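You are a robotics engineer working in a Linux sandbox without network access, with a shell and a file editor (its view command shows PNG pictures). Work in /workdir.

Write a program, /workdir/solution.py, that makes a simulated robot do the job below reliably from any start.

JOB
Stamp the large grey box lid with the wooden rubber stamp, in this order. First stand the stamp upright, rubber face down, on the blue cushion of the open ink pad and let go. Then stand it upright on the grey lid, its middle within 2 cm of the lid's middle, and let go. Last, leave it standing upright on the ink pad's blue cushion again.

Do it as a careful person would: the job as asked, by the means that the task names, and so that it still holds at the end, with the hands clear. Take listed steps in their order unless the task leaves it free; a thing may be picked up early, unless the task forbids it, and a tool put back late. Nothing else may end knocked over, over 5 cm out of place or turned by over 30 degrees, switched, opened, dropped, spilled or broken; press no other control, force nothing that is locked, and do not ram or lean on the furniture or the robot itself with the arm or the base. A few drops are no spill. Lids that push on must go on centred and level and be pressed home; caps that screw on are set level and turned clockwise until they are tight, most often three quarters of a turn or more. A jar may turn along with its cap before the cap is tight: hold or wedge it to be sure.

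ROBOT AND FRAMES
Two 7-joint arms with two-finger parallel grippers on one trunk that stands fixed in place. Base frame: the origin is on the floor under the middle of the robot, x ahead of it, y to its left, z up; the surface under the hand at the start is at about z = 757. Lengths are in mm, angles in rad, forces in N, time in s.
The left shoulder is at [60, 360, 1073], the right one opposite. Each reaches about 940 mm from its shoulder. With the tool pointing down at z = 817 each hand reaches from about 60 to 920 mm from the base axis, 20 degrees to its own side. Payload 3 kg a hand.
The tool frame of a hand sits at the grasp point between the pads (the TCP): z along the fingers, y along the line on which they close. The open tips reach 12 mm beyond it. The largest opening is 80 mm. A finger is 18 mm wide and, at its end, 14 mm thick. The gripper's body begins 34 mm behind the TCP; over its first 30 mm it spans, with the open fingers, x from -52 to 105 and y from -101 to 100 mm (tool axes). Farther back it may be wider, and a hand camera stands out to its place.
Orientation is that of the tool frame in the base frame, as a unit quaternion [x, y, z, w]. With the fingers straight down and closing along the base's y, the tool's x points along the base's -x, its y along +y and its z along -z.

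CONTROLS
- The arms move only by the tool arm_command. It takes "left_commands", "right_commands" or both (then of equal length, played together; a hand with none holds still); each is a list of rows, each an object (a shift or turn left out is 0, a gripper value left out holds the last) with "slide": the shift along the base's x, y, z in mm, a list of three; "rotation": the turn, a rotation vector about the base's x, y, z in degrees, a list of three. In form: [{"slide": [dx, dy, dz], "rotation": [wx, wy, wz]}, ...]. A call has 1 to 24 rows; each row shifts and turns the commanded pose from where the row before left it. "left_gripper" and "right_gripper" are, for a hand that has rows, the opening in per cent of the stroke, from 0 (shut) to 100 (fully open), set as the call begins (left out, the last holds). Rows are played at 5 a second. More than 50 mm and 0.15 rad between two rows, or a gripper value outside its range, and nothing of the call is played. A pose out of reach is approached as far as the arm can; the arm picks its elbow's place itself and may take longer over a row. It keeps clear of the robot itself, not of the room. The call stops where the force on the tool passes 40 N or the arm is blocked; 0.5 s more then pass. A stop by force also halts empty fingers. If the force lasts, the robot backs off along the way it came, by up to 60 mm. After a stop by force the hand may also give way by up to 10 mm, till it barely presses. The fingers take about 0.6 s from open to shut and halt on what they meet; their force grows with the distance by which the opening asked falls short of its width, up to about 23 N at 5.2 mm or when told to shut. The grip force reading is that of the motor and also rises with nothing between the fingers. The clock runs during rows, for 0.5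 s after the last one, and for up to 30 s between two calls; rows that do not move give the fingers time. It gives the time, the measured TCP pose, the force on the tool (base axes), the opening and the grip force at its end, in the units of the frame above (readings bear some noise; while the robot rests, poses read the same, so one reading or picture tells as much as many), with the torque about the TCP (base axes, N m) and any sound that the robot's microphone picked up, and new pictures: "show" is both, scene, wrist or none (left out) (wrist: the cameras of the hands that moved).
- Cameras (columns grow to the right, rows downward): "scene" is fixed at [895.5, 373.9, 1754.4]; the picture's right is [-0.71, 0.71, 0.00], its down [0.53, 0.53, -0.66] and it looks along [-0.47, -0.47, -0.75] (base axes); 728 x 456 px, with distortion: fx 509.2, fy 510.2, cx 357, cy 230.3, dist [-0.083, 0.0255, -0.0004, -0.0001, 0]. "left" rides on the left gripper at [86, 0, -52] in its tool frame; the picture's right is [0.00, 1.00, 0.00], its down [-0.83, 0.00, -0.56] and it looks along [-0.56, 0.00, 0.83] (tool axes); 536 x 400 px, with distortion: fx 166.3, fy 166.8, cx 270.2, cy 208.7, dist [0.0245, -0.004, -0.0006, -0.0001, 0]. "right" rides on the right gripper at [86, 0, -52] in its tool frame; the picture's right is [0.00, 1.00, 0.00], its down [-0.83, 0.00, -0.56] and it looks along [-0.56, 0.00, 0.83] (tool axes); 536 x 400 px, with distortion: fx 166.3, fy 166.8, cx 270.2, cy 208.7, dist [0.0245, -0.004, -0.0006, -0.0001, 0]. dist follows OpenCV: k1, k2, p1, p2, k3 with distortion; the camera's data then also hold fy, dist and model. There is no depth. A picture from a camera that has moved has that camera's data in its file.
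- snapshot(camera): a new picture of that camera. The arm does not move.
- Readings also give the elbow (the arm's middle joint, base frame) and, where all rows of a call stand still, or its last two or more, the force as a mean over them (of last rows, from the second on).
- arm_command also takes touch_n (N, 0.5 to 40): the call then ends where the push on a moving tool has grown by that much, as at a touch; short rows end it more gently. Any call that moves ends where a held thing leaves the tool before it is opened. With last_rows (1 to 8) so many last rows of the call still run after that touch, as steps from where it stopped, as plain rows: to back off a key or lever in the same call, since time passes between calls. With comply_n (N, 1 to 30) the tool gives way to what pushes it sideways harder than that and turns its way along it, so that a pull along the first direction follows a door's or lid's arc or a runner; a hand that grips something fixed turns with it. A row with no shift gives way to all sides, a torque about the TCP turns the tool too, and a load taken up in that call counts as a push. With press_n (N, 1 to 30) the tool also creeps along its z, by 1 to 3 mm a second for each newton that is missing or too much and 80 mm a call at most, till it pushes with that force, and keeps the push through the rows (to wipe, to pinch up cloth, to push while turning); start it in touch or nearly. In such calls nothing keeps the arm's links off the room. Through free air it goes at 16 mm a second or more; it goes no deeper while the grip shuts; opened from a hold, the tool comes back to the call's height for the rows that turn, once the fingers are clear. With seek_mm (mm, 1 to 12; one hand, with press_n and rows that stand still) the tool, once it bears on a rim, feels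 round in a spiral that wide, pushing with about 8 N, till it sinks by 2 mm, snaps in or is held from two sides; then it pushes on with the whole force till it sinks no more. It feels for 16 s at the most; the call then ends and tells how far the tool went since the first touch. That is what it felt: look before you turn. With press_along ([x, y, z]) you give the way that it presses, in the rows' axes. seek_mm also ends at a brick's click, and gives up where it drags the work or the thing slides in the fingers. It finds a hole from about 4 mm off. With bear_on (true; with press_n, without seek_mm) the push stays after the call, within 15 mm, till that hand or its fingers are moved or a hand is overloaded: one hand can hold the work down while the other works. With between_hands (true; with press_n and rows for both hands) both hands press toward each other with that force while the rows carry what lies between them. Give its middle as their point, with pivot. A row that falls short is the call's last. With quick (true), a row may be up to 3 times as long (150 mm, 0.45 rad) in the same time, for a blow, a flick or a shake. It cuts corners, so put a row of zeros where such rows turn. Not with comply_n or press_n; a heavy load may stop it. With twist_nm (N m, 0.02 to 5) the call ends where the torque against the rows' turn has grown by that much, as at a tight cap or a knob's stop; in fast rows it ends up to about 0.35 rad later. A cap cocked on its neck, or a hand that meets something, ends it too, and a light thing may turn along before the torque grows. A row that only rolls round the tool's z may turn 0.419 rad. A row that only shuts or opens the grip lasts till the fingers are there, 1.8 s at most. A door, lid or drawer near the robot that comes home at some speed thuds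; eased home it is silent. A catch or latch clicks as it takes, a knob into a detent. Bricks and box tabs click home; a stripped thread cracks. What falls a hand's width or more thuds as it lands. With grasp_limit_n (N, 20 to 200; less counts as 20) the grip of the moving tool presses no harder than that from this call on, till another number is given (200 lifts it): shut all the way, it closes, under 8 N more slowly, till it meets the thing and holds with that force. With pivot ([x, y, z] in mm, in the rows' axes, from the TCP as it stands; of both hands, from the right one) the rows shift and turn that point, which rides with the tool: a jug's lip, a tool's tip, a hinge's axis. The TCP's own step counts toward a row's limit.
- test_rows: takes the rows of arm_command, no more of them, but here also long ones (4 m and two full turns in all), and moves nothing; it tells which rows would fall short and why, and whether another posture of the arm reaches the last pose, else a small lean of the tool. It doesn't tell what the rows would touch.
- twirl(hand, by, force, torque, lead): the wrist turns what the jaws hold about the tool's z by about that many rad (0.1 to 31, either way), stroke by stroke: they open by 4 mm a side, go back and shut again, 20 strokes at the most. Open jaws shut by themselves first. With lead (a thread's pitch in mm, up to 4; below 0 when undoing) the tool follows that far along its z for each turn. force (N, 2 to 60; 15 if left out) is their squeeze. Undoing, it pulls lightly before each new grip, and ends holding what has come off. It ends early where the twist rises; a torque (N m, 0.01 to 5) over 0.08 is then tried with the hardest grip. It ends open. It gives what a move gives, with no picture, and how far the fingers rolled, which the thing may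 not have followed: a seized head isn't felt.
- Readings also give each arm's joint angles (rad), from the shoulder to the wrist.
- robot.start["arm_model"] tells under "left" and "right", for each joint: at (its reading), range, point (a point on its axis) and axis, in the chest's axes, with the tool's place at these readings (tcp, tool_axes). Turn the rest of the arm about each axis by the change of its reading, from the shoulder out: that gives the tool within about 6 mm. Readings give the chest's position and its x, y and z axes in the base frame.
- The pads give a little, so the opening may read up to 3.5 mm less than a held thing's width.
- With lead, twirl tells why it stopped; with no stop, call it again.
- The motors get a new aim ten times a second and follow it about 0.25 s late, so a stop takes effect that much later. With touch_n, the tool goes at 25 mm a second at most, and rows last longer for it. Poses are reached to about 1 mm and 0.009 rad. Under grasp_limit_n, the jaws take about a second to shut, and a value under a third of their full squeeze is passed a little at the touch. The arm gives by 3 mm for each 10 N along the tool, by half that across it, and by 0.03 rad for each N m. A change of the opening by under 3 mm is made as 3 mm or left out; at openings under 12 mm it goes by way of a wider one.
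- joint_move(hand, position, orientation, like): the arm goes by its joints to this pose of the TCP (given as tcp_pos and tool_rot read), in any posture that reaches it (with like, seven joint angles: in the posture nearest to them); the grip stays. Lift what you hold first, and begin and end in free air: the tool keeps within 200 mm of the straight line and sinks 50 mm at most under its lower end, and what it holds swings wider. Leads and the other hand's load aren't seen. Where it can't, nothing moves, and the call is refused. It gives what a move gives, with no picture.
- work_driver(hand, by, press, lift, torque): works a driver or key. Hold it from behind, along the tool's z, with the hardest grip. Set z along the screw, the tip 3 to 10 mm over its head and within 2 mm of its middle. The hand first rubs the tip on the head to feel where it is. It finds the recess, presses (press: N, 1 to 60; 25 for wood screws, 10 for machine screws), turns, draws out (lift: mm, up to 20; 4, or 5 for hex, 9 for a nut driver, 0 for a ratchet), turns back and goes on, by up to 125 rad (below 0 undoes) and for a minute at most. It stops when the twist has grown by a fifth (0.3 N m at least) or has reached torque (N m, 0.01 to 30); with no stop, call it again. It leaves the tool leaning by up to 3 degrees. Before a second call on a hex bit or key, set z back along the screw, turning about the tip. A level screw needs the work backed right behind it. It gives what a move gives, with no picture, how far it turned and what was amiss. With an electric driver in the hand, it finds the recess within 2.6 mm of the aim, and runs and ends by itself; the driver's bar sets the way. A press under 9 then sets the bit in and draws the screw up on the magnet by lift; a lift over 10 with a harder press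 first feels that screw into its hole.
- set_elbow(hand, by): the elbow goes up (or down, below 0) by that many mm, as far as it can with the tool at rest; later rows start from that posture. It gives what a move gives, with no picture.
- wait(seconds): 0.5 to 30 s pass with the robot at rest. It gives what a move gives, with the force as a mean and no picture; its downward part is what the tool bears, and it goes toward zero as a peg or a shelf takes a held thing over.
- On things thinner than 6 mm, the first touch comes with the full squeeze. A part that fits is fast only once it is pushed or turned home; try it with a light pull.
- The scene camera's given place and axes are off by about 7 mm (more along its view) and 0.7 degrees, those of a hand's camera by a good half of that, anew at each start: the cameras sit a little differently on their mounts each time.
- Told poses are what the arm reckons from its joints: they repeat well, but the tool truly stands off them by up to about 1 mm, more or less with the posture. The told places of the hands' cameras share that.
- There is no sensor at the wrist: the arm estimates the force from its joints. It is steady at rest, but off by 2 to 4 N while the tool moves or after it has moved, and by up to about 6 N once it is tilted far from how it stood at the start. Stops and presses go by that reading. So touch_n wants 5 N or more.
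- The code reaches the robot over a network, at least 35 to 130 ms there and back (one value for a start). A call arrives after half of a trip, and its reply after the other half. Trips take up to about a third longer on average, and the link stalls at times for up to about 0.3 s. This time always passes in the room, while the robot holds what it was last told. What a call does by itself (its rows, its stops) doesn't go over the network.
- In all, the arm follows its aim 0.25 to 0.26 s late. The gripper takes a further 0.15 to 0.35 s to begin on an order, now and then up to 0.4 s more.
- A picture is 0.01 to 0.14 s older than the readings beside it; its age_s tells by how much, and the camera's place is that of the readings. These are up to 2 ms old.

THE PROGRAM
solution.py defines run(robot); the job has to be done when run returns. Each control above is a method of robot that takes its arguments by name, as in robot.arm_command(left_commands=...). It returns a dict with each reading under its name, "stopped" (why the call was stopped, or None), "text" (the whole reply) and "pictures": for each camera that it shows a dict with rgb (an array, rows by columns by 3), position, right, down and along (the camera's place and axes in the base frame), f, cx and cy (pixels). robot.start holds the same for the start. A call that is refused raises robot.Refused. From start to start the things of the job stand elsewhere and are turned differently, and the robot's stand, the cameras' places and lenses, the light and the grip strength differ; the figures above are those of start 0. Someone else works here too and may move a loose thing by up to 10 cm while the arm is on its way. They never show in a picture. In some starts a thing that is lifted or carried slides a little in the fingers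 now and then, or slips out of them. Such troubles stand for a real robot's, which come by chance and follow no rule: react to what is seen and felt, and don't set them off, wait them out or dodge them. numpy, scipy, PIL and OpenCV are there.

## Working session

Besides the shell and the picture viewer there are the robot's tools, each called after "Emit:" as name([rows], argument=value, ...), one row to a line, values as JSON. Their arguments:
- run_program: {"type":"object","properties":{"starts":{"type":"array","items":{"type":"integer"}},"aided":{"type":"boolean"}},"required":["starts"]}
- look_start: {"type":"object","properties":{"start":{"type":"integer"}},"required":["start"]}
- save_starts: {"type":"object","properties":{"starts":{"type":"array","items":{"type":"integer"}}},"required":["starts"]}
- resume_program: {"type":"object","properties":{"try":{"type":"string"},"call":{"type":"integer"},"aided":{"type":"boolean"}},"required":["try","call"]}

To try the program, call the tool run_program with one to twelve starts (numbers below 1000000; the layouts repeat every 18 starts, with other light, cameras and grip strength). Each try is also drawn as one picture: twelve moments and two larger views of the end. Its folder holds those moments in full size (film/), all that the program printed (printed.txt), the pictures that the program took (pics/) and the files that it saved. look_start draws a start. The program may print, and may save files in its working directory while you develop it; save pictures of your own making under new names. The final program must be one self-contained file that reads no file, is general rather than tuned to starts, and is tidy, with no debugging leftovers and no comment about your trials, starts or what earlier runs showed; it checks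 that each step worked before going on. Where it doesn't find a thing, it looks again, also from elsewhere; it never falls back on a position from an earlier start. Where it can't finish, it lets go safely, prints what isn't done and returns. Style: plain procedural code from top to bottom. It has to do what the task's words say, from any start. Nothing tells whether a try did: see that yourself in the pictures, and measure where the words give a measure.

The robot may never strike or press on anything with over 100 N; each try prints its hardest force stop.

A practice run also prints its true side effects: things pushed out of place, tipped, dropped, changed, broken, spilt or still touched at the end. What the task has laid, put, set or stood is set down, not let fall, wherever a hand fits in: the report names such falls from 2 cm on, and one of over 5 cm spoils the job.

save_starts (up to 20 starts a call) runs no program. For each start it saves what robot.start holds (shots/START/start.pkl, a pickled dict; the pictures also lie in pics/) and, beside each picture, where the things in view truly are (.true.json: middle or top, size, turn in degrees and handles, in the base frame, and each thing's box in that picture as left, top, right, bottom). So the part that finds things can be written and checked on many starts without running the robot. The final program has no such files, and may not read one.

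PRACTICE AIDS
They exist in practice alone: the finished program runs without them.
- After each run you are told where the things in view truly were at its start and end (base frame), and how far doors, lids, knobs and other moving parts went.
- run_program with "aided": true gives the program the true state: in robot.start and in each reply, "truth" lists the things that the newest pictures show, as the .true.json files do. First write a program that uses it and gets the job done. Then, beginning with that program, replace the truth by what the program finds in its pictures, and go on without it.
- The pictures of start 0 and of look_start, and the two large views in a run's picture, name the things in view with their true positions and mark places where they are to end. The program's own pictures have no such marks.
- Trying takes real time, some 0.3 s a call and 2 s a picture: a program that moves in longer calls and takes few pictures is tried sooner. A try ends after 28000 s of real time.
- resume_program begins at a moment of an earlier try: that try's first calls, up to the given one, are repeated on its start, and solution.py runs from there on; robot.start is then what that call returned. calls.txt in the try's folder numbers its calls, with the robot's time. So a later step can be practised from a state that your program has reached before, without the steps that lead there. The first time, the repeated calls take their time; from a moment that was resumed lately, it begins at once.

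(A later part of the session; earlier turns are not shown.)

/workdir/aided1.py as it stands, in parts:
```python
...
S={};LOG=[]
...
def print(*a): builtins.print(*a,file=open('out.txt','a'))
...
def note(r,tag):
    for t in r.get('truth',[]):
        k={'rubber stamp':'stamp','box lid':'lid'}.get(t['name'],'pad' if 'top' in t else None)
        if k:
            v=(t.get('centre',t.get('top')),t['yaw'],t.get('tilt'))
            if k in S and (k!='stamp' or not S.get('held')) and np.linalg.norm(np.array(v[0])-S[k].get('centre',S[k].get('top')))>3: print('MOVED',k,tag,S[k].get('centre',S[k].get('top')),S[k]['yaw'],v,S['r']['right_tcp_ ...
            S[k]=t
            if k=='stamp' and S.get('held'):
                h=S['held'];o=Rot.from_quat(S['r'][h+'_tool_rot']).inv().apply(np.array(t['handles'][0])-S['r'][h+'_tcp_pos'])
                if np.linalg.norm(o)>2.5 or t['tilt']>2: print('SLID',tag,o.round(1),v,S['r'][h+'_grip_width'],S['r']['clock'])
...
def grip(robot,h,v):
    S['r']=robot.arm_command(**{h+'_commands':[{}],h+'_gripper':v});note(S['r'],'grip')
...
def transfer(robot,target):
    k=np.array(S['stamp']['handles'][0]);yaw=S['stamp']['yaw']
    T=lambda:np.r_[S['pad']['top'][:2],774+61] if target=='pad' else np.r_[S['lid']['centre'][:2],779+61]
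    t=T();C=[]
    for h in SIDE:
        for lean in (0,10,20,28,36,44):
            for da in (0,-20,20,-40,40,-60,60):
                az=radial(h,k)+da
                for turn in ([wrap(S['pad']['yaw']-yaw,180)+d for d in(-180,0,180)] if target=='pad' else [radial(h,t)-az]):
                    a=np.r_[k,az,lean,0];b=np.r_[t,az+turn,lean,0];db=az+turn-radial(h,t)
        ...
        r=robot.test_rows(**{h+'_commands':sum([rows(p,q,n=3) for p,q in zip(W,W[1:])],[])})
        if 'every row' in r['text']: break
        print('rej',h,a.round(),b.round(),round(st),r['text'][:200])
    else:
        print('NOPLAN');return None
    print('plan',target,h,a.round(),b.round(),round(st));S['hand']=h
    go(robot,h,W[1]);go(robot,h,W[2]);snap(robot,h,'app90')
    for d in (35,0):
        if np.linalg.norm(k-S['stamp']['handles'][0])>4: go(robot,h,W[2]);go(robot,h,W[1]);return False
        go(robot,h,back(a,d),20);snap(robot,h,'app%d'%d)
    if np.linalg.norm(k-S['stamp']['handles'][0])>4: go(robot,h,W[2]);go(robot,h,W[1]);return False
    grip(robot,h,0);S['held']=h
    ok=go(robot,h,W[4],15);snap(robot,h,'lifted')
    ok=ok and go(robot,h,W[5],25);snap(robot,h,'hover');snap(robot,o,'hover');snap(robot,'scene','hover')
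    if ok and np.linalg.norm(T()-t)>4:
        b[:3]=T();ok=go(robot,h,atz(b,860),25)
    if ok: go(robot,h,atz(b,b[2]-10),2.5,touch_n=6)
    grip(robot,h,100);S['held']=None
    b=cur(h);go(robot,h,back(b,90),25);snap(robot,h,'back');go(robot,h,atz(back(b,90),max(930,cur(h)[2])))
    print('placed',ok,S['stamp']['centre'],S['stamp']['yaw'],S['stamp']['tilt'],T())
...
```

Emit:
run_program(starts=[12,13,14,15,16,17,18,19,20,21,22,23], aided=true)

```text
start 12: the program ran to its end; ended at 71 s after 75 calls; force stops 0; side effects: none; picture: runs/005_start12/film.png
truly, at the start (base frame, mm): rubber stamp middle [602.0, -127.0, 799.0], turned -90.0 degrees; ink pad top [684.0, -299.0, 774.0], turned 19.0 degrees; box lid middle [603.0, 162.0, 772.0], turned 24.0 degrees; ink pad middle [672.0, -265.0, 768.0], turned 19.0 degrees
truly, at the end (base frame, mm): rubber stamp middle [684.0, -298.0, 813.0], turned -162.0 degrees; ink pad top [684.0, -299.0, 774.0], turned 19.0 degrees; box lid middle [603.0, 162.0, 772.0], turned 24.0 degrees; ink pad middle [672.0, -265.0, 768.0], turned 19.0 degrees; lollipop middle [1013.0, -236.0, 776.0], turned 97.0 degrees; part-filled clear bag middle [1040.0, -227.0, 782.0]; plate middle [1063.0, -221.0, 777.0], turned -90.0 degrees; wrapper scrap middle [1000.0, -66.0, 760.0], its own corners [[993.0, -56.0, 760.0], [995.0, -78.0, 760.0], [1006.0, -77.0, 760.0], [1005.0, -55.0, 760.0]], 100% lying open; empty spare bag middle [477.0, 883.0, 757.0]; lollipop middle [1081.0, -215.0, 769.0], turned 122.0 degrees

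start 13: the program ran to its end; ended at 82 s after 99 calls; force stops 0; side effects: stamp tipped; picture: runs/005_start13/film.png
truly, at the start (base frame, mm): rubber stamp middle [551.0, -223.0, 799.0], turned -90.0 degrees; ink pad top [661.0, -174.0, 774.0], turned -49.0 degrees; box lid middle [621.0, 180.0, 772.0], turned -171.0 degrees; ink pad middle [688.0, -150.0, 768.0], turned -49.0 degrees; wrapper scrap middle [950.0, -16.0, 760.0], its own corners [[943.0, -6.0, 760.0], [945.0, -28.0, 760.0], [956.0, -27.0, 760.0], [955.0, -5.0, 760.0]], 100% lying open
truly, at the end (base frame, mm): rubber stamp middle [636.0, 61.0, 796.0], turned -63.0 degrees; ink pad top [661.0, -174.0, 774.0], turned -49.0 degrees; box lid middle [625.0, 169.0, 772.0], turned -171.0 degrees; ink pad middle [688.0, -150.0, 768.0], turned -49.0 degrees; wrapper scrap middle [950.0, -16.0, 760.0], its own corners [[943.0, -6.0, 760.0], [945.0, -28.0, 760.0], [956.0, -27.0, 760.0], [955.0, -5.0, 760.0]], 100% lying open; part-filled clear bag middle [990.0, -177.0, 782.0]; plate middle [1013.0, -171.0, 777.0], turned -90.0 degrees

start 14: the program ran to its end; ended at 88 s after 112 calls; force stops 0; side effects: none; picture: runs/005_start14/film.png
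truly, at the start (base frame, mm): rubber stamp middle [638.0, -161.0, 799.0], turned -90.0 degrees; ink pad top [585.0, -365.0, 774.0], turned 73.0 degrees; box lid middle [670.0, 94.0, 772.0], turned 166.0 degrees; ink pad middle [550.0, -354.0, 768.0], turned 73.0 degrees
truly, at the end (base frame, mm): rubber stamp middle [584.0, -368.0, 813.0], turned -108.0 degrees; ink pad top [585.0, -365.0, 774.0], turned 73.0 degrees; box lid middle [670.0, 94.0, 772.0], turned 166.0 degrees; ink pad middle [550.0, -354.0, 768.0], turned 73.0 degrees; lollipop gift pack middle [522.0, -808.0, 900.0], turned -5.0 degrees; lollipop gift pack middle [792.0, -760.0, 980.0], turned 10.0 degrees

start 15: the program ran to its end; ended at 78 s after 77 calls; force stops 0; side effects: none; picture: runs/005_start15/film.png
truly, at the start (base frame, mm): rubber stamp middle [741.0, -312.0, 799.0], turned -90.0 degrees; ink pad top [689.0, -137.0, 774.0], turned -83.0 degrees; box lid middle [685.0, 219.0, 772.0], turned -112.0 degrees; lollipop gift pack middle [472.0, -858.0, 900.0], turned -5.0 degrees; lollipop gift pack middle [472.0, -855.0, 860.0], turned 180.0 degrees; lollipop gift pack middle [472.0, -851.0, 820.0], turned -10.0 degrees; lollipop gift pack middle [472.0, -850.0, 780.0], turned 180.0 degrees; lollipop gift pack middle [742.0, -810.0, 980.0], turned 10.0 degrees; lollipop gift pack middle [742.0, -815.0, 940.0], turned 178.0 degrees; lollipop gift pack middle [742.0, -824.0, 900.0], turned 5.0 degrees
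truly, at the end (base frame, mm): rubber stamp middle [688.0, -136.0, 813.0], turned -84.0 degrees; ink pad top [689.0, -137.0, 774.0], turned -83.0 degrees; box lid middle [685.0, 219.0, 772.0], turned -112.0 degrees; ink pad middle [725.0, -133.0, 768.0], turned -83.0 degrees; lollipop gift pack middle [472.0, -858.0, 900.0], turned -5.0 degrees; lollipop gift pack middle [472.0, -855.0, 860.0], turned 180.0 degrees; lollipop gift pack middle [472.0, -851.0, 820.0], turned -10.0 degrees; wrapper scrap middle [1000.0, -66.0, 760.0], its own corners [[993.0, -56.0, 760.0], [995.0, -78.0, 760.0], [1006.0, -77.0, 760.0], [1005.0, -55.0, 760.0]], 100% lying open; lollipop middle [1013.0, -237.0, 776.0], turned 97.0 degrees; lollipop gift pack middle [472.0, -850.0, 780.0], turned 180.0 degrees; lollipop gift pack middle [742.0, -810.0, 980.0], turned 10.0 degrees; part-filled clear bag middle [1040.0, -227.0, 782.0]; lollipop gift pack middle [742.0, -815.0, 940.0], turned 178.0 degrees; plate middle [1063.0, -221.0, 777.0], turned -90.0 degrees; lollipop gift pack middle [742.0, -824.0, 900.0], turned 5.0 degrees

start 16: the program ran to its end; ended at 72 s after 81 calls; force stops 0; side effects: stamp tipped; picture: runs/005_start16/film.png
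truly, at the start (base frame, mm): rubber stamp middle [811.0, -123.0, 799.0], turned -90.0 degrees; ink pad top [447.0, -327.0, 774.0], turned -109.0 degrees; box lid middle [613.0, 181.0, 772.0], turned 47.0 degrees; ink pad middle [481.0, -339.0, 768.0], turned -109.0 degrees
truly, at the end (base frame, mm): rubber stamp middle [568.0, 0.0, 798.0], turned -53.0 degrees; ink pad top [447.0, -327.0, 774.0], turned -109.0 degrees; box lid middle [613.0, 181.0, 772.0], turned 47.0 degrees; ink pad middle [481.0, -339.0, 768.0], turned -109.0 degrees; empty spare bag middle [477.0, 883.0, 757.0]

start 17: the program ran to its end; ended at 33 s after 35 calls; force stops 0; side effects: none; picture: runs/005_start17/film.png
truly, at the start (base frame, mm): rubber stamp middle [834.0, -92.0, 799.0], turned -90.0 degrees; ink pad top [797.0, -274.0, 774.0], turned -50.0 degrees; box lid middle [765.0, 224.0, 772.0], turned -73.0 degrees; ink pad middle [825.0, -251.0, 768.0], turned -50.0 degrees
truly, at the end (base frame, mm): rubber stamp middle [797.0, -274.0, 813.0], turned -50.0 degrees; ink pad top [797.0, -274.0, 774.0], turned -50.0 degrees; box lid middle [765.0, 224.0, 772.0], turned -73.0 degrees; ink pad middle [825.0, -251.0, 768.0], turned -50.0 degrees; lollipop middle [1063.0, -186.0, 776.0], turned 97.0 degrees; part-filled clear bag middle [1090.0, -177.0, 782.0]; plate middle [1113.0, -171.0, 777.0], turned -90.0 degrees; lollipop middle [1131.0, -165.0, 769.0], turned 122.0 degrees; wrapper scrap middle [1050.0, -16.0, 760.0], its own corners [[1043.0, -6.0, 760.0], [1045.0, -28.0, 760.0], [1056.0, -27.0, 760.0], [1055.0, -5.0, 760.0]], 100% lying open; lollipop middle [1135.0, -143.0, 774.0], turned 141.0 degrees

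start 18: the program ran to its end; ended at 70 s after 75 calls; force stops 0; side effects: none; picture: runs/005_start18/film.png
truly, at the start (base frame, mm): rubber stamp middle [676.0, -395.0, 799.0], turned -90.0 degrees; ink pad top [535.0, -340.0, 774.0], turned 174.0 degrees; box lid middle [559.0, 117.0, 772.0], turned -37.0 degrees; ink pad middle [532.0, -376.0, 768.0], turned 174.0 degrees; lollipop gift pack middle [692.0, -810.0, 980.0], turned 10.0 degrees; lollipop gift pack middle [692.0, -815.0, 940.0], turned 178.0 degrees; lollipop gift pack middle [692.0, -824.0, 900.0], turned 5.0 degrees
truly, at the end (base frame, mm): rubber stamp middle [536.0, -340.0, 813.0], turned -6.0 degrees; ink pad top [535.0, -340.0, 774.0], turned 174.0 degrees; box lid middle [559.0, 117.0, 772.0], turned -37.0 degrees; ink pad middle [532.0, -376.0, 768.0], turned 174.0 degrees; empty spare bag middle [427.0, 883.0, 757.0]

start 19: the program ran to its end; ended at 70 s after 75 calls; force stops 0; side effects: none; picture: runs/005_start19/film.png
truly, at the start (base frame, mm): rubber stamp middle [866.0, -79.0, 799.0], turned -90.0 degrees; ink pad top [479.0, -187.0, 774.0], turned 165.0 degrees; box lid middle [574.0, 63.0, 772.0], turned 169.0 degrees; ink pad middle [469.0, -222.0, 768.0], turned 165.0 degrees
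truly, at the end (base frame, mm): rubber stamp middle [479.0, -187.0, 813.0], turned -15.0 degrees; ink pad top [479.0, -187.0, 774.0], turned 165.0 degrees; box lid middle [574.0, 63.0, 772.0], turned 169.0 degrees; ink pad middle [469.0, -222.0, 768.0], turned 165.0 degrees

start 20: the program ran to its end; ended at 77 s after 81 calls; force stops 0; side effects: stamp tipped; stamp was dropped, not set down; rubber stamp was let fall 6 cm into its place; picture: runs/005_start20/film.png
truly, at the start (base frame, mm): rubber stamp middle [647.0, -312.0, 799.0], turned -90.0 degrees; ink pad top [556.0, -161.0, 774.0], turned -18.0 degrees; box lid middle [640.0, 173.0, 772.0], turned -5.0 degrees; ink pad middle [567.0, -126.0, 768.0], turned -18.0 degrees; lollipop gift pack middle [472.0, -758.0, 900.0], turned -5.0 degrees; lollipop gift pack middle [742.0, -710.0, 980.0], turned 10.0 degrees
truly, at the end (base frame, mm): rubber stamp middle [587.0, -43.0, 777.0], turned -12.0 degrees; ink pad top [556.0, -161.0, 774.0], turned -18.0 degrees; box lid middle [640.0, 173.0, 772.0], turned -5.0 degrees; ink pad middle [567.0, -126.0, 768.0], turned -18.0 degrees; lollipop gift pack middle [472.0, -758.0, 900.0], turned -5.0 degrees; lollipop gift pack middle [472.0, -755.0, 860.0], turned -180.0 degrees; lollipop gift pack middle [472.0, -751.0, 820.0], turned -10.0 degrees; lollipop gift pack middle [472.0, -750.0, 780.0], turned 180.0 degrees; lollipop gift pack middle [742.0, -710.0, 980.0], turned 10.0 degrees; lollipop gift pack middle [742.0, -715.0, 940.0], turned 178.0 degrees; lollipop gift pack middle [742.0, -724.0, 900.0], turned 5.0 degrees; lollipop gift pack middle [742.0, -727.0, 860.0], turned -170.0 degrees; lollipop gift pack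 middle [734.0, -728.0, 820.0], turned 170.0 degrees

start 21: the program ran to its end; ended at 77 s after 77 calls; force stops 0; side effects: none; picture: runs/005_start21/film.png
truly, at the start (base frame, mm): rubber stamp middle [852.0, -233.0, 799.0], turned -90.0 degrees; ink pad top [749.0, -81.0, 774.0], turned -93.0 degrees; box lid middle [649.0, 256.0, 772.0], turned -121.0 degrees; ink pad middle [785.0, -83.0, 768.0], turned -93.0 degrees
truly, at the end (base frame, mm): rubber stamp middle [750.0, -83.0, 813.0], turned -93.0 degrees; ink pad top [749.0, -81.0, 774.0], turned -93.0 degrees; box lid middle [649.0, 256.0, 772.0], turned -121.0 degrees; ink pad middle [785.0, -83.0, 768.0], turned -93.0 degrees; lollipop gift pack middle [522.0, -808.0, 900.0], turned -5.0 degrees; lollipop gift pack middle [522.0, -805.0, 860.0], turned -180.0 degrees; lollipop gift pack middle [522.0, -801.0, 820.0], turned -10.0 degrees; wrapper scrap middle [1050.0, -16.0, 760.0], its own corners [[1043.0, -6.0, 760.0], [1045.0, -28.0, 760.0], [1056.0, -27.0, 760.0], [1055.0, -5.0, 760.0]], 100% lying open; lollipop gift pack middle [522.0, -800.0, 780.0], turned 180.0 degrees; lollipop middle [1063.0, -186.0, 776.0], turned 97.0 degrees; part-filled clear bag middle [1090.0, -177.0, 782.0]; lollipop gift pack middle [792.0, -760.0, 980.0], turned 10.0 degrees; plate middle [1113.0, -171.0, 777.0], turned -90.0 degrees; lollipop gift pack middle [792.0, -765.0, 940.0], turned 178.0 degrees

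start 22: the program ran to its end; ended at 99 s after 114 calls; force stops 0; side effects: none; picture: runs/005_start22/film.png
truly, at the start (base frame, mm): rubber stamp middle [655.0, -151.0, 799.0], turned -90.0 degrees; ink pad top [464.0, -414.0, 774.0], turned -160.0 degrees; box lid middle [603.0, 199.0, 772.0], turned -110.0 degrees; ink pad middle [477.0, -448.0, 768.0], turned -160.0 degrees; lollipop gift pack middle [692.0, -760.0, 980.0], turned 10.0 degrees; lollipop gift pack middle [692.0, -765.0, 940.0], turned 178.0 degrees
truly, at the end (base frame, mm): rubber stamp middle [464.0, -418.0, 813.0], turned -160.0 degrees; ink pad top [463.0, -417.0, 774.0], turned -160.0 degrees; box lid middle [603.0, 199.0, 772.0], turned -110.0 degrees; ink pad middle [476.0, -451.0, 768.0], turned -160.0 degrees; lollipop gift pack middle [422.0, -808.0, 900.0], turned -5.0 degrees; lollipop gift pack middle [422.0, -805.0, 860.0], turned 180.0 degrees; lollipop gift pack middle [422.0, -801.0, 820.0], turned -10.0 degrees; lollipop gift pack middle [692.0, -760.0, 980.0], turned 10.0 degrees; lollipop gift pack middle [422.0, -800.0, 780.0], turned 180.0 degrees; lollipop gift pack middle [692.0, -765.0, 940.0], turned 178.0 degrees; lollipop gift pack middle [692.0, -774.0, 900.0], turned 5.0 degrees; lollipop gift pack middle [692.0, -777.0, 860.0], turned -170.0 degrees; lollipop gift pack middle [684.0, -778.0, 820.0], turned 170.0 degrees

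start 23: the program ran to its end; ended at 80 s after 77 calls; force stops 0; side effects: none; picture: runs/005_start23/film.png
truly, at the start (base frame, mm): rubber stamp middle [584.0, -214.0, 799.0], turned -90.0 degrees; ink pad top [753.0, -351.0, 774.0], turned -14.0 degrees; box lid middle [631.0, 251.0, 772.0], turned 88.0 degrees; ink pad middle [762.0, -316.0, 768.0], turned -14.0 degrees; lollipop gift pack middle [742.0, -760.0, 980.0], turned 10.0 degrees
truly, at the end (base frame, mm): rubber stamp middle [752.0, -351.0, 813.0], turned 166.0 degrees; ink pad top [753.0, -351.0, 774.0], turned -14.0 degrees; box lid middle [631.0, 251.0, 772.0], turned 88.0 degrees; ink pad middle [762.0, -316.0, 768.0], turned -14.0 degrees; lollipop middle [1013.0, -186.0, 776.0], turned 97.0 degrees; part-filled clear bag middle [1040.0, -177.0, 782.0]; lollipop gift pack middle [742.0, -760.0, 980.0], turned 10.0 degrees; lollipop gift pack middle [742.0, -765.0, 940.0], turned 178.0 degrees; plate middle [1063.0, -171.0, 777.0], turned -90.0 degrees; lollipop gift pack middle [742.0, -774.0, 900.0], turned 5.0 degrees; lollipop gift pack middle [742.0, -777.0, 860.0], turned -170.0 degrees; lollipop middle [1081.0, -165.0, 769.0], turned 122.0 degrees; lollipop gift pack middle [734.0, -778.0, 820.0], turned 170.0 degrees
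```

```bash
cd /workdir; for d in runs/005_*; do echo $d; grep -v -e '^placed True' -e '^plan' -e 'SLID hover' $d/out.txt | cut -c1-250; done; grep plan runs/005_start17/out.txt
```

```text
runs/005_start12
runs/005_start13
SLID go [13.5 -0.3 27.6] ([654.0, -176.0, 813.0], -34.0, 0) 0.0 41.2
STOP stopped in row 2 (right hand): the held thing left the tool; the commanded pose is now the measured one [662.1, -173.3, 864.5] []
SLID lifted [13.5 -0.3 27.6] ([654.0, -176.0, 813.0], -34.0, 0) 0.0 41.2
SLID grip [13.5 -0.3 27.6] ([654.0, -176.0, 813.0], -34.0, 0) 79.8 43.2
placed False [654.0, -176.0, 813.0] -34.0 0 [621. 180. 840.]
SLID grip [ 1.4 -1.   1.8] ([621.0, 179.0, 818.0], -5.0, 0) 80.0 60.4
SLID go [ 1.8 -0.6 10.2] ([621.0, 179.0, 828.0], -4.0, 1) 31.6 69.7
SLID lifted [ 3.8  0.1 17. ] ([620.0, 178.0, 821.0], -3.0, 1) 31.6 69.7
SLID go [14.1 60.  63.3] ([636.0, 61.0, 796.0], -63.0, 92) 0.0 71.9
MOVED lid go [621.0, 180.0, 772.0] -171.0 ([625.0, 169.0, 772.0], -171.0, 0) [641.7, -3.6, 859.9] [429.6, 619.5, 1090.0] 71.9
STOP stopped in row 8 (right hand): the held thing left the tool; the commanded pose is now the measured one [641.7, -3.6, 859.9] []
SLID grip [14.  60.1 63.5] ([636.0, 61.0, 796.0], -63.0, 92) 80.0 73.6
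placed False [636.0, 61.0, 796.0] -63.0 92 [ 661. -174.  835.]
runs/005_start14
SLID lifted [-0.4  0.3  2.6] ([585.0, -366.0, 835.0], -108.0, 0) 31.5 38.4
SLID go [ 1.2 -0.3 29.1] ([586.0, -360.0, 813.0], -101.0, 0) 0.0 39.5
STOP stopped in row 1 (right hand): the held thing left the tool; the commanded pose is now the measured one [587.0, -359.6, 864.1] []
SLID grip [ 1.  -0.1 28.8] ([586.0, -360.0, 813.0], -101.0, 0) 79.9 41.0
placed False [586.0, -360.0, 813.0] -101.0 0 [670.  94. 840.]
SLID go [-1.   0.5 29.1] ([588.0, -359.0, 813.0], -98.0, 0) 0.0 49.6
STOP stopped in row 2 (right hand): the held thing left the tool; the commanded pose is now the measured one [587.2, -359.4, 864.1] []
SLID lifted [-1.   0.5 29.1] ([588.0, -359.0, 813.0], -98.0, 0) 0.0 49.6
SLID grip [-1.1  0.4 29.2] ([588.0, -359.0, 813.0], -98.0, 0) 79.9 51.5
placed False [588.0, -359.0, 813.0] -98.0 0 [670.  94. 840.]
SLID go [ 0.8 -0.   2.1] ([583.0, -366.0, 837.0], -107.0, 6) 29.7 81.2
SLID go [0.7 0.6 1.6] ([584.0, -367.0, 816.0], -107.0, 6) 29.5 84.2
SLID grip [ 0.6 -2.9  4.7] ([584.0, -368.0, 813.0], -108.0, 0) 79.7 85.5
runs/005_start15
runs/005_start16
SLID grip [2.2 0.9 1. ] ([445.0, -326.0, 813.0], -107.0, 0) 79.8 31.2
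SLID go [-0.9  0.9 20.8] ([612.0, 183.0, 819.0], -71.0, 0) 25.4 59.7
SLID lifted [-0.9  0.9 20.8] ([612.0, 183.0, 819.0], -71.0, 0) 25.4 59.7
SLID go [-28.3  26.5  61.3] ([568.0, 0.0, 798.0], -53.0, 85) 0.0 62.3
STOP stopped in row 11 (right hand): the held thing left the tool; the commanded pose is now the measured one [537.2, -49.5, 860.1] []
SLID grip [-28.1  26.6  61.2] ([568.0, 0.0, 798.0], -53.0, 85) 80.0 63.9
placed False [568.0, 0.0, 798.0] -53.0 85 [ 447. -327.  835.]
runs/005_start17
NOPLAN
runs/005_start18
runs/005_start19
SLID go [ 6.2  1.6 19.6] ([568.0, 59.0, 819.0], -13.0, 0) 25.1 47.6
SLID go [ 5.8  0.8 19.6] ([569.0, 60.0, 819.0], -13.0, 0) 24.8 49.1
SLID grip [ 5.8  0.9 19.7] ([569.0, 60.0, 818.0], -14.0, 0) 79.7 50.7
runs/005_start20
SLID go [-7.6 -0.7 29.1] ([561.0, -169.0, 813.0], -11.0, 0) 0.0 52.2
STOP stopped in row 2 (left hand): the held thing left the tool; the commanded pose is now the measured one [556.2, -162.8, 864.1] []
SLID lifted [-7.6 -0.7 29.1] ([561.0, -169.0, 813.0], -11.0, 0) 0.0 52.2
SLID grip [-7.7 -0.7 29. ] ([561.0, -169.0, 813.0], -11.0, 0) 80.1 54.4
placed False [561.0, -169.0, 813.0] -11.0 0 [640. 173. 840.]
SLID go [25.8 47.3 84.6] ([587.0, -43.0, 777.0], -12.0, 94) 0.0 65.4
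STOP stopped in row 5 (left hand): the held thing left the tool; the commanded pose is now the measured one [582.8, -75.1, 860.6] []
SLID grip [25.8 47.  84.8] ([587.0, -43.0, 777.0], -12.0, 94) 79.8 67.4
placed False [587.0, -43.0, 777.0] -12.0 94 [640. 173. 840.]
runs/005_start21
SLID go [-0.3  0.   1.7] ([751.0, -80.0, 836.0], -93.0, 5) 29.2 26.2
SLID go [-0.2  0.6  1.8] ([751.0, -79.0, 815.0], -93.0, 5) 29.2 29.2
SLID grip [-1.3  0.8  3.6] ([751.0, -80.0, 813.0], -92.0, 0) 79.5 30.6
SLID go [-0.4  1.4 -0.8] ([749.0, -82.0, 840.0], -93.0, 3) 29.8 69.4
SLID go [ 0.1  0.8 -0.3] ([750.0, -81.0, 815.0], -94.0, 3) 29.8 73.2
runs/005_start22
SLID go [-9.  43.9 40. ] ([516.0, -335.0, 799.0], -148.0, 0) 0.0 25.7
MOVED pad go [464.0, -414.0, 774.0] -160.0 ([463.0, -417.0, 774.0], -160.0, None) [492.4, -373.3, 860.8] [430.0, 620.4, 1090.6] 25.7
STOP stopped in row 12 (right hand): the held thing left the tool; the commanded pose is now the measured one [492.4, -373.3, 860.8] []
SLID grip [-10.   44.1  40. ] ([517.0, -335.0, 799.0], -148.0, 0) 80.0 27.8
placed False [517.0, -335.0, 799.0] -148.0 0 [ 463. -417.  835.]
SLID go [ 9.8 -0.4 18.4] ([592.0, 147.0, 820.0], -108.0, 7) 25.6 59.2
SLID go [ 9.7 -0.5 18.2] ([604.0, 194.0, 820.0], -104.0, 7) 25.6 60.2
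SLID go [ 9.3 -1.1 18.3] ([604.0, 194.0, 820.0], -103.0, 6) 25.6 61.7
SLID grip [ 6.2 -6.  19.9] ([608.0, 193.0, 818.0], -104.0, 0) 80.0 63.1
SLID go [-9.9 51.7 40.9] ([503.0, -274.0, 799.0], -155.0, 0) 0.0 77.5
STOP stopped in row 23 (right hand): the held thing left the tool; the commanded pose is now the measured one [484.5, -325.1, 859.7] []
SLID grip [-10.1  51.7  40.8] ([503.0, -274.0, 799.0], -155.0, 0) 79.5 79.2
placed False [503.0, -274.0, 799.0] -155.0 0 [ 463. -417.  835.]
runs/005_start23
plan pad right [834. -92. 821.  -1.  20.   0.] [ 797. -274.  835.   39.   20.    0.] 675
```

View /workdir/pics/b.png

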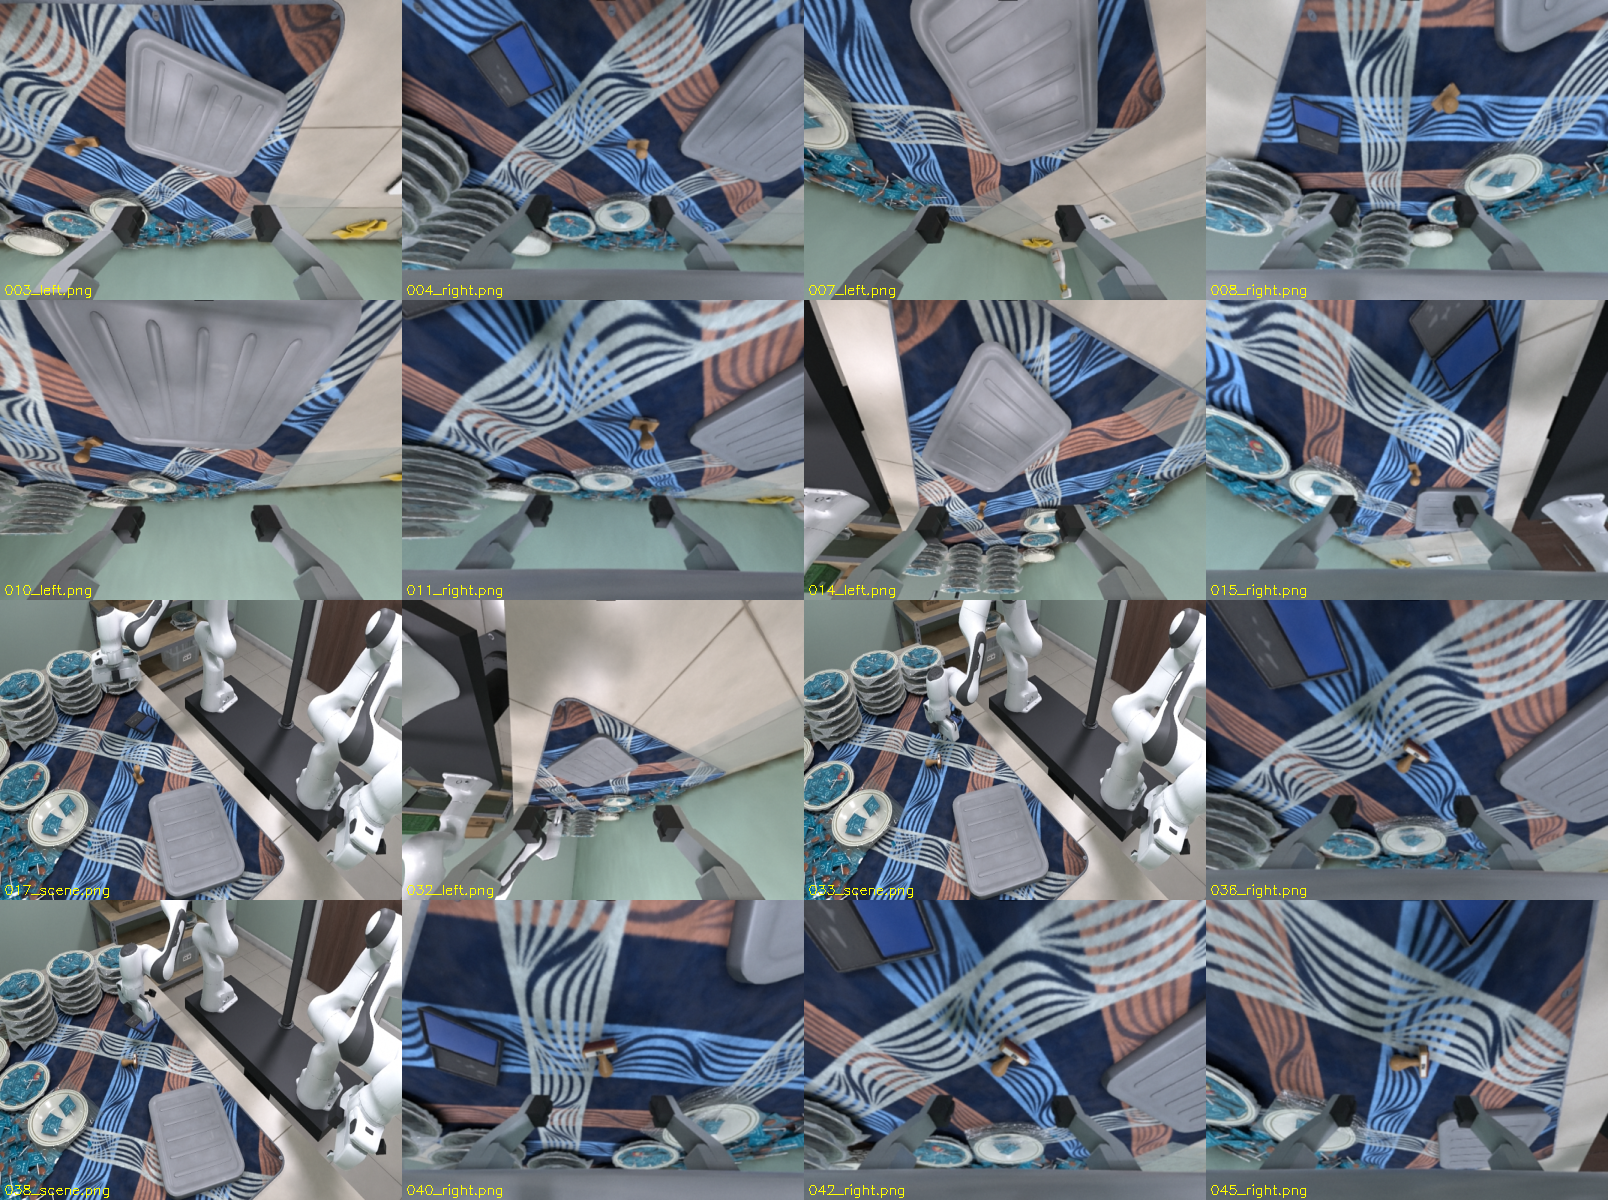

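```bash
cd /workdir
python3 - <<'E'
s=open('aided1.py').read()
s=s.replace("k=np.array(S['stamp']['handles'][0]);yaw","k0=np.array(S['stamp']['handles'][0]);k=k0-[0,0,13];yaw").replace("+61]","+48]").replace("norm(k-S[","norm(k0-S[").replace(",860)",",847)")
s=s.replace("np.array(t['handles'][0])-S['r']","np.array(t['handles'][0])-[0,0,13]-S['r']")
s=s.replace("grip(robot,h,0);S['held']=h","grip(robot,h,0);S['held']=h;print('width',S['r'][h+'_grip_width'],S['r'][h+'_gripper_force'],S['r'][h+'_wrist_force'],a[4])")
open('solution.py','w').write(s)
E
```

```text
(no output)
```

Emit:
run_program(starts=[4,13,14,16,19,20,22], aided=true)

```text
start 4: the program ran to its end; ended at 106 s after 104 calls; force stops 0; side effects: stamp tipped; picture: runs/006_start4/film.png
truly, at the start (base frame, mm): rubber stamp middle [655.0, -151.0, 799.0], turned -90.0 degrees; ink pad top [465.0, -414.0, 774.0], turned -160.0 degrees; box lid middle [603.0, 199.0, 772.0], turned -110.0 degrees; ink pad middle [477.0, -448.0, 768.0], turned -160.0 degrees; lollipop gift pack middle [692.0, -760.0, 980.0], turned 10.0 degrees; lollipop gift pack middle [692.0, -765.0, 940.0], turned 178.0 degrees; lollipop gift pack middle [692.0, -774.0, 900.0], turned 5.0 degrees; lollipop gift pack middle [422.0, -808.0, 900.0], turned -5.0 degrees; lollipop gift pack middle [422.0, -805.0, 860.0], turned -180.0 degrees; lollipop gift pack middle [692.0, -777.0, 860.0], turned -170.0 degrees; lollipop gift pack middle [422.0, -801.0, 820.0], turned -10.0 degrees; lollipop gift pack middle [684.0, -778.0, 820.0], turned 170.0 degrees
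truly, at the end (base frame, mm): rubber stamp middle [475.0, -202.0, 782.0], turned 47.0 degrees; ink pad top [465.0, -414.0, 774.0], turned -160.0 degrees; box lid middle [603.0, 199.0, 772.0], turned -110.0 degrees; ink pad middle [477.0, -448.0, 768.0], turned -160.0 degrees

start 13: the program ran to its end; ended at 70 s after 75 calls; force stops 0; side effects: none; picture: runs/006_start13/film.png
truly, at the start (base frame, mm): rubber stamp middle [551.0, -223.0, 799.0], turned -90.0 degrees; ink pad top [661.0, -174.0, 774.0], turned -49.0 degrees; box lid middle [621.0, 180.0, 772.0], turned -171.0 degrees; ink pad middle [688.0, -150.0, 768.0], turned -49.0 degrees; wrapper scrap middle [950.0, -16.0, 760.0], its own corners [[943.0, -6.0, 760.0], [945.0, -28.0, 760.0], [956.0, -27.0, 760.0], [955.0, -5.0, 760.0]], 100% lying open
truly, at the end (base frame, mm): rubber stamp middle [662.0, -174.0, 813.0], turned -49.0 degrees; ink pad top [661.0, -174.0, 774.0], turned -49.0 degrees; box lid middle [621.0, 180.0, 772.0], turned -171.0 degrees; ink pad middle [688.0, -150.0, 768.0], turned -49.0 degrees; lollipop middle [963.0, -186.0, 776.0], turned 97.0 degrees; part-filled clear bag middle [990.0, -177.0, 782.0]; plate middle [1013.0, -171.0, 777.0], turned -90.0 degrees; lollipop middle [1031.0, -165.0, 769.0], turned 122.0 degrees; lollipop middle [1035.0, -143.0, 774.0], turned 141.0 degrees

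start 14: the program ran to its end; ended at 64 s after 75 calls; force stops 0; side effects: none; picture: runs/006_start14/film.png
truly, at the start (base frame, mm): rubber stamp middle [638.0, -161.0, 799.0], turned -90.0 degrees; ink pad top [585.0, -365.0, 774.0], turned 73.0 degrees; box lid middle [670.0, 94.0, 772.0], turned 166.0 degrees; ink pad middle [550.0, -354.0, 768.0], turned 73.0 degrees
truly, at the end (base frame, mm): rubber stamp middle [585.0, -365.0, 813.0], turned -107.0 degrees; ink pad top [585.0, -365.0, 774.0], turned 73.0 degrees; box lid middle [670.0, 94.0, 772.0], turned 166.0 degrees; ink pad middle [550.0, -354.0, 768.0], turned 73.0 degrees; lollipop gift pack middle [522.0, -808.0, 900.0], turned -5.0 degrees; lollipop gift pack middle [792.0, -760.0, 980.0], turned 10.0 degrees; lollipop gift pack middle [522.0, -801.0, 820.0], turned -10.0 degrees

start 16: the program ran to its end; ended at 33 s after 40 calls; force stops 0; side effects: stamp tipped; picture: runs/006_start16/film.png
truly, at the start (base frame, mm): rubber stamp middle [811.0, -123.0, 799.0], turned -90.0 degrees; ink pad top [447.0, -327.0, 774.0], turned -109.0 degrees; box lid middle [613.0, 181.0, 772.0], turned 47.0 degrees; ink pad middle [481.0, -339.0, 768.0], turned -109.0 degrees
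truly, at the end (base frame, mm): rubber stamp middle [754.0, -107.0, 776.0], turned -105.0 degrees; ink pad top [447.0, -327.0, 774.0], turned -109.0 degrees; box lid middle [613.0, 181.0, 772.0], turned 47.0 degrees; wrapper scrap middle [1000.0, -66.0, 760.0], its own corners [[993.0, -56.0, 760.0], [995.0, -78.0, 760.0], [1006.0, -77.0, 760.0], [1005.0, -55.0, 760.0]], 100% lying open; lollipop middle [1013.0, -236.0, 776.0], turned 97.0 degrees; part-filled clear bag middle [1040.0, -227.0, 782.0]; ink pad middle [481.0, -339.0, 768.0], turned -109.0 degrees; plate middle [1063.0, -221.0, 777.0], turned -90.0 degrees; lollipop middle [1081.0, -215.0, 769.0], turned 122.0 degrees; lollipop middle [1085.0, -193.0, 774.0], turned 141.0 degrees; empty spare bag middle [477.0, 883.0, 757.0]; lollipop middle [1159.0, -85.0, 764.0], turned 33.0 degrees

start 19: the program ran to its end; ended at 74 s after 75 calls; force stops 0; side effects: none; picture: runs/006_start19/film.png
truly, at the start (base frame, mm): rubber stamp middle [866.0, -79.0, 799.0], turned -90.0 degrees; ink pad top [479.0, -187.0, 774.0], turned 165.0 degrees; box lid middle [574.0, 63.0, 772.0], turned 169.0 degrees; ink pad middle [469.0, -222.0, 768.0], turned 165.0 degrees
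truly, at the end (base frame, mm): rubber stamp middle [479.0, -187.0, 813.0], turned -16.0 degrees; ink pad top [479.0, -187.0, 774.0], turned 165.0 degrees; box lid middle [574.0, 63.0, 772.0], turned 169.0 degrees; ink pad middle [469.0, -222.0, 768.0], turned 165.0 degrees

start 20: the program ran to its end; ended at 79 s after 77 calls; force stops 0; side effects: none; picture: runs/006_start20/film.png
truly, at the start (base frame, mm): rubber stamp middle [647.0, -312.0, 799.0], turned -90.0 degrees; ink pad top [556.0, -161.0, 774.0], turned -18.0 degrees; box lid middle [640.0, 173.0, 772.0], turned -5.0 degrees; ink pad middle [567.0, -126.0, 768.0], turned -18.0 degrees; lollipop gift pack middle [472.0, -758.0, 900.0], turned -5.0 degrees; lollipop gift pack middle [742.0, -710.0, 980.0], turned 10.0 degrees
truly, at the end (base frame, mm): rubber stamp middle [557.0, -162.0, 813.0], turned -19.0 degrees; ink pad top [556.0, -161.0, 774.0], turned -18.0 degrees; box lid middle [640.0, 173.0, 772.0], turned -5.0 degrees; ink pad middle [567.0, -126.0, 768.0], turned -18.0 degrees; lollipop gift pack middle [472.0, -758.0, 900.0], turned -5.0 degrees; lollipop gift pack middle [472.0, -755.0, 860.0], turned -180.0 degrees; lollipop gift pack middle [472.0, -751.0, 820.0], turned -10.0 degrees; lollipop gift pack middle [472.0, -750.0, 780.0], turned 180.0 degrees; lollipop gift pack middle [742.0, -710.0, 980.0], turned 10.0 degrees; lollipop gift pack middle [742.0, -715.0, 940.0], turned 178.0 degrees; lollipop gift pack middle [742.0, -724.0, 900.0], turned 5.0 degrees; lollipop gift pack middle [742.0, -727.0, 860.0], turned -170.0 degrees; lollipop gift pack middle [734.0, -728.0, 820.0], turned 170.0 degrees

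start 22: the program ran to its end; ended at 74 s after 77 calls; force stops 0; side effects: none; picture: runs/006_start22/film.png
truly, at the start (base frame, mm): rubber stamp middle [655.0, -151.0, 799.0], turned -90.0 degrees; ink pad top [464.0, -414.0, 774.0], turned -160.0 degrees; box lid middle [603.0, 199.0, 772.0], turned -110.0 degrees; ink pad middle [477.0, -448.0, 768.0], turned -160.0 degrees; lollipop gift pack middle [692.0, -760.0, 980.0], turned 10.0 degrees; lollipop gift pack middle [692.0, -765.0, 940.0], turned 178.0 degrees
truly, at the end (base frame, mm): rubber stamp middle [466.0, -414.0, 813.0], turned -159.0 degrees; ink pad top [464.0, -414.0, 774.0], turned -160.0 degrees; box lid middle [603.0, 199.0, 772.0], turned -110.0 degrees; ink pad middle [477.0, -448.0, 768.0], turned -160.0 degrees; lollipop gift pack middle [422.0, -808.0, 900.0], turned -5.0 degrees; lollipop gift pack middle [422.0, -805.0, 860.0], turned 180.0 degrees; lollipop gift pack middle [422.0, -801.0, 820.0], turned -10.0 degrees; lollipop gift pack middle [422.0, -800.0, 780.0], turned 180.0 degrees; lollipop gift pack middle [692.0, -760.0, 980.0], turned 10.0 degrees; lollipop gift pack middle [692.0, -765.0, 940.0], turned 178.0 degrees; lollipop gift pack middle [692.0, -774.0, 900.0], turned 5.0 degrees; lollipop gift pack middle [692.0, -777.0, 860.0], turned -170.0 degrees; lollipop gift pack middle [684.0, -778.0, 820.0], turned 170.0 degrees
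```

```bash
cd /workdir; for d in runs/006_*; do echo $d; grep -v -e '^placed True' -e '^plan' -e 'SLID hover' -e 'SLID lifted' $d/out.txt | cut -c1-140; done
```

```text
runs/006_start13
width 27.1 23.0 [1.6, 1.7, 0.4] 0.0
width 26.9 23.6 [0.2, -0.5, -1.2] 10.0
width 26.6 23.1 [-0.2, 2.0, -0.7] 10.0
runs/006_start14
width 26.5 28.1 [0.1, 0.5, 1.6] 0.0
width 27.0 27.9 [-1.4, 0.4, 1.4] 0.0
width 26.6 27.9 [-1.4, 0.2, 0.3] 0.0
runs/006_start16
width 26.9 24.6 [-1.0, -1.1, -1.4] 10.0
SLID go [81.5 44.  70.8] ([754.0, -107.0, 776.0], -105.0, 89) 0.0 22.4
STOP stopped in row 3 (right hand): the held thing left the tool; the commanded pose is now the measured one [810.9, -122.8, 847.0] []
SLID grip [81.6 44.  70.9] ([754.0, -107.0, 776.0], -105.0, 89) 79.8 24.0
placed False [754.0, -107.0, 776.0] -105.0 89 [ 447. -327.  822.]
runs/006_start19
width 28.2 43.9 [2.3, -0.5, 2.1] 36.0
width 27.3 43.7 [-0.6, -1.2, 0.9] 0.0
width 27.3 44.0 [0.2, 0.5, 0.9] 0.0
runs/006_start20
width 27.6 23.2 [-0.5, -0.4, 0.0] 0.0
width 26.9 22.5 [0.6, -0.6, 0.4] 0.0
width 26.9 22.8 [0.0, 0.1, -0.6] 0.0
SLID go [-0.2 -0.4 -4.3] ([556.0, -162.0, 842.0], -18.0, 1) 24.1 71.0
SLID go [-0.7 -0.8 -4.2] ([557.0, -162.0, 813.0], -19.0, 1) 24.1 74.9
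SLID grip [-0.9 -0.8 -4.3] ([557.0, -162.0, 813.0], -19.0, 0) 79.8 76.2
runs/006_start22
width 28.2 42.7 [0.5, 1.1, 2.1] 0.0
SLID go [ 0.3  0.1 -4.9] ([464.0, -412.0, 843.0], -166.0, 1) 24.0 24.4
SLID go [ 0.6  0.4 -4.5] ([464.0, -414.0, 813.0], -166.0, 0) 24.0 28.3
SLID grip [ 1.4 -0.  -4.4] ([463.0, -414.0, 813.0], -166.0, 0) 80.0 29.9
width 27.2 43.3 [0.5, -0.3, 0.3] 10.0
width 27.5 43.3 [0.3, -0.1, 2.0] 10.0
runs/006_start4
width 27.4 41.1 [0.2, -0.4, 0.8] 0.0
SLID go [ 2.1 -0.7 -4.8] ([464.0, -414.0, 843.0], -166.0, 1) 24.1 27.4
SLID go [ 1.9 -1.  -5. ] ([464.0, -414.0, 814.0], -166.0, 2) 24.1 31.2
SLID grip [ 2.   1.3 -4. ] ([464.0, -413.0, 813.0], -166.0, 0) 79.9 32.6
width 27.4 40.7 [-1.3, -1.0, 0.9] 10.0
SLID go [ 36.9 -34.9  33.4] ([540.0, -68.0, 799.0], -116.0, 0) 0.0 48.0
STOP stopped in row 17 (right hand): the held thing left the tool; the commanded pose is now the measured one [551.6, -22.9, 847.0] []
SLID grip [ 37.  -35.   33.5] ([540.0, -68.0, 799.0], -116.0, 0) 79.9 49.6
placed False [540.0, -68.0, 799.0] -116.0 0 [603. 199. 827.]
width 27.4 41.0 [0.5, 0.0, 0.3] 0.0
width 27.4 40.9 [1.2, -0.5, 0.8] 10.0
SLID go [34.4  1.  35.6] ([501.0, -173.0, 806.0], -133.0, 55) 0.0 96.5
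STOP stopped in row 17 (right hand): the held thing left the tool; the commanded pose is now the measured one [516.8, -185.7, 847.0] []
SLID grip [ 70.6 -28.4  72.9] ([475.0, -202.0, 782.0], 47.0, 108) 79.9 98.2
placed False [475.0, -202.0, 782.0] 47.0 108 [ 465. -414.  822.]
```

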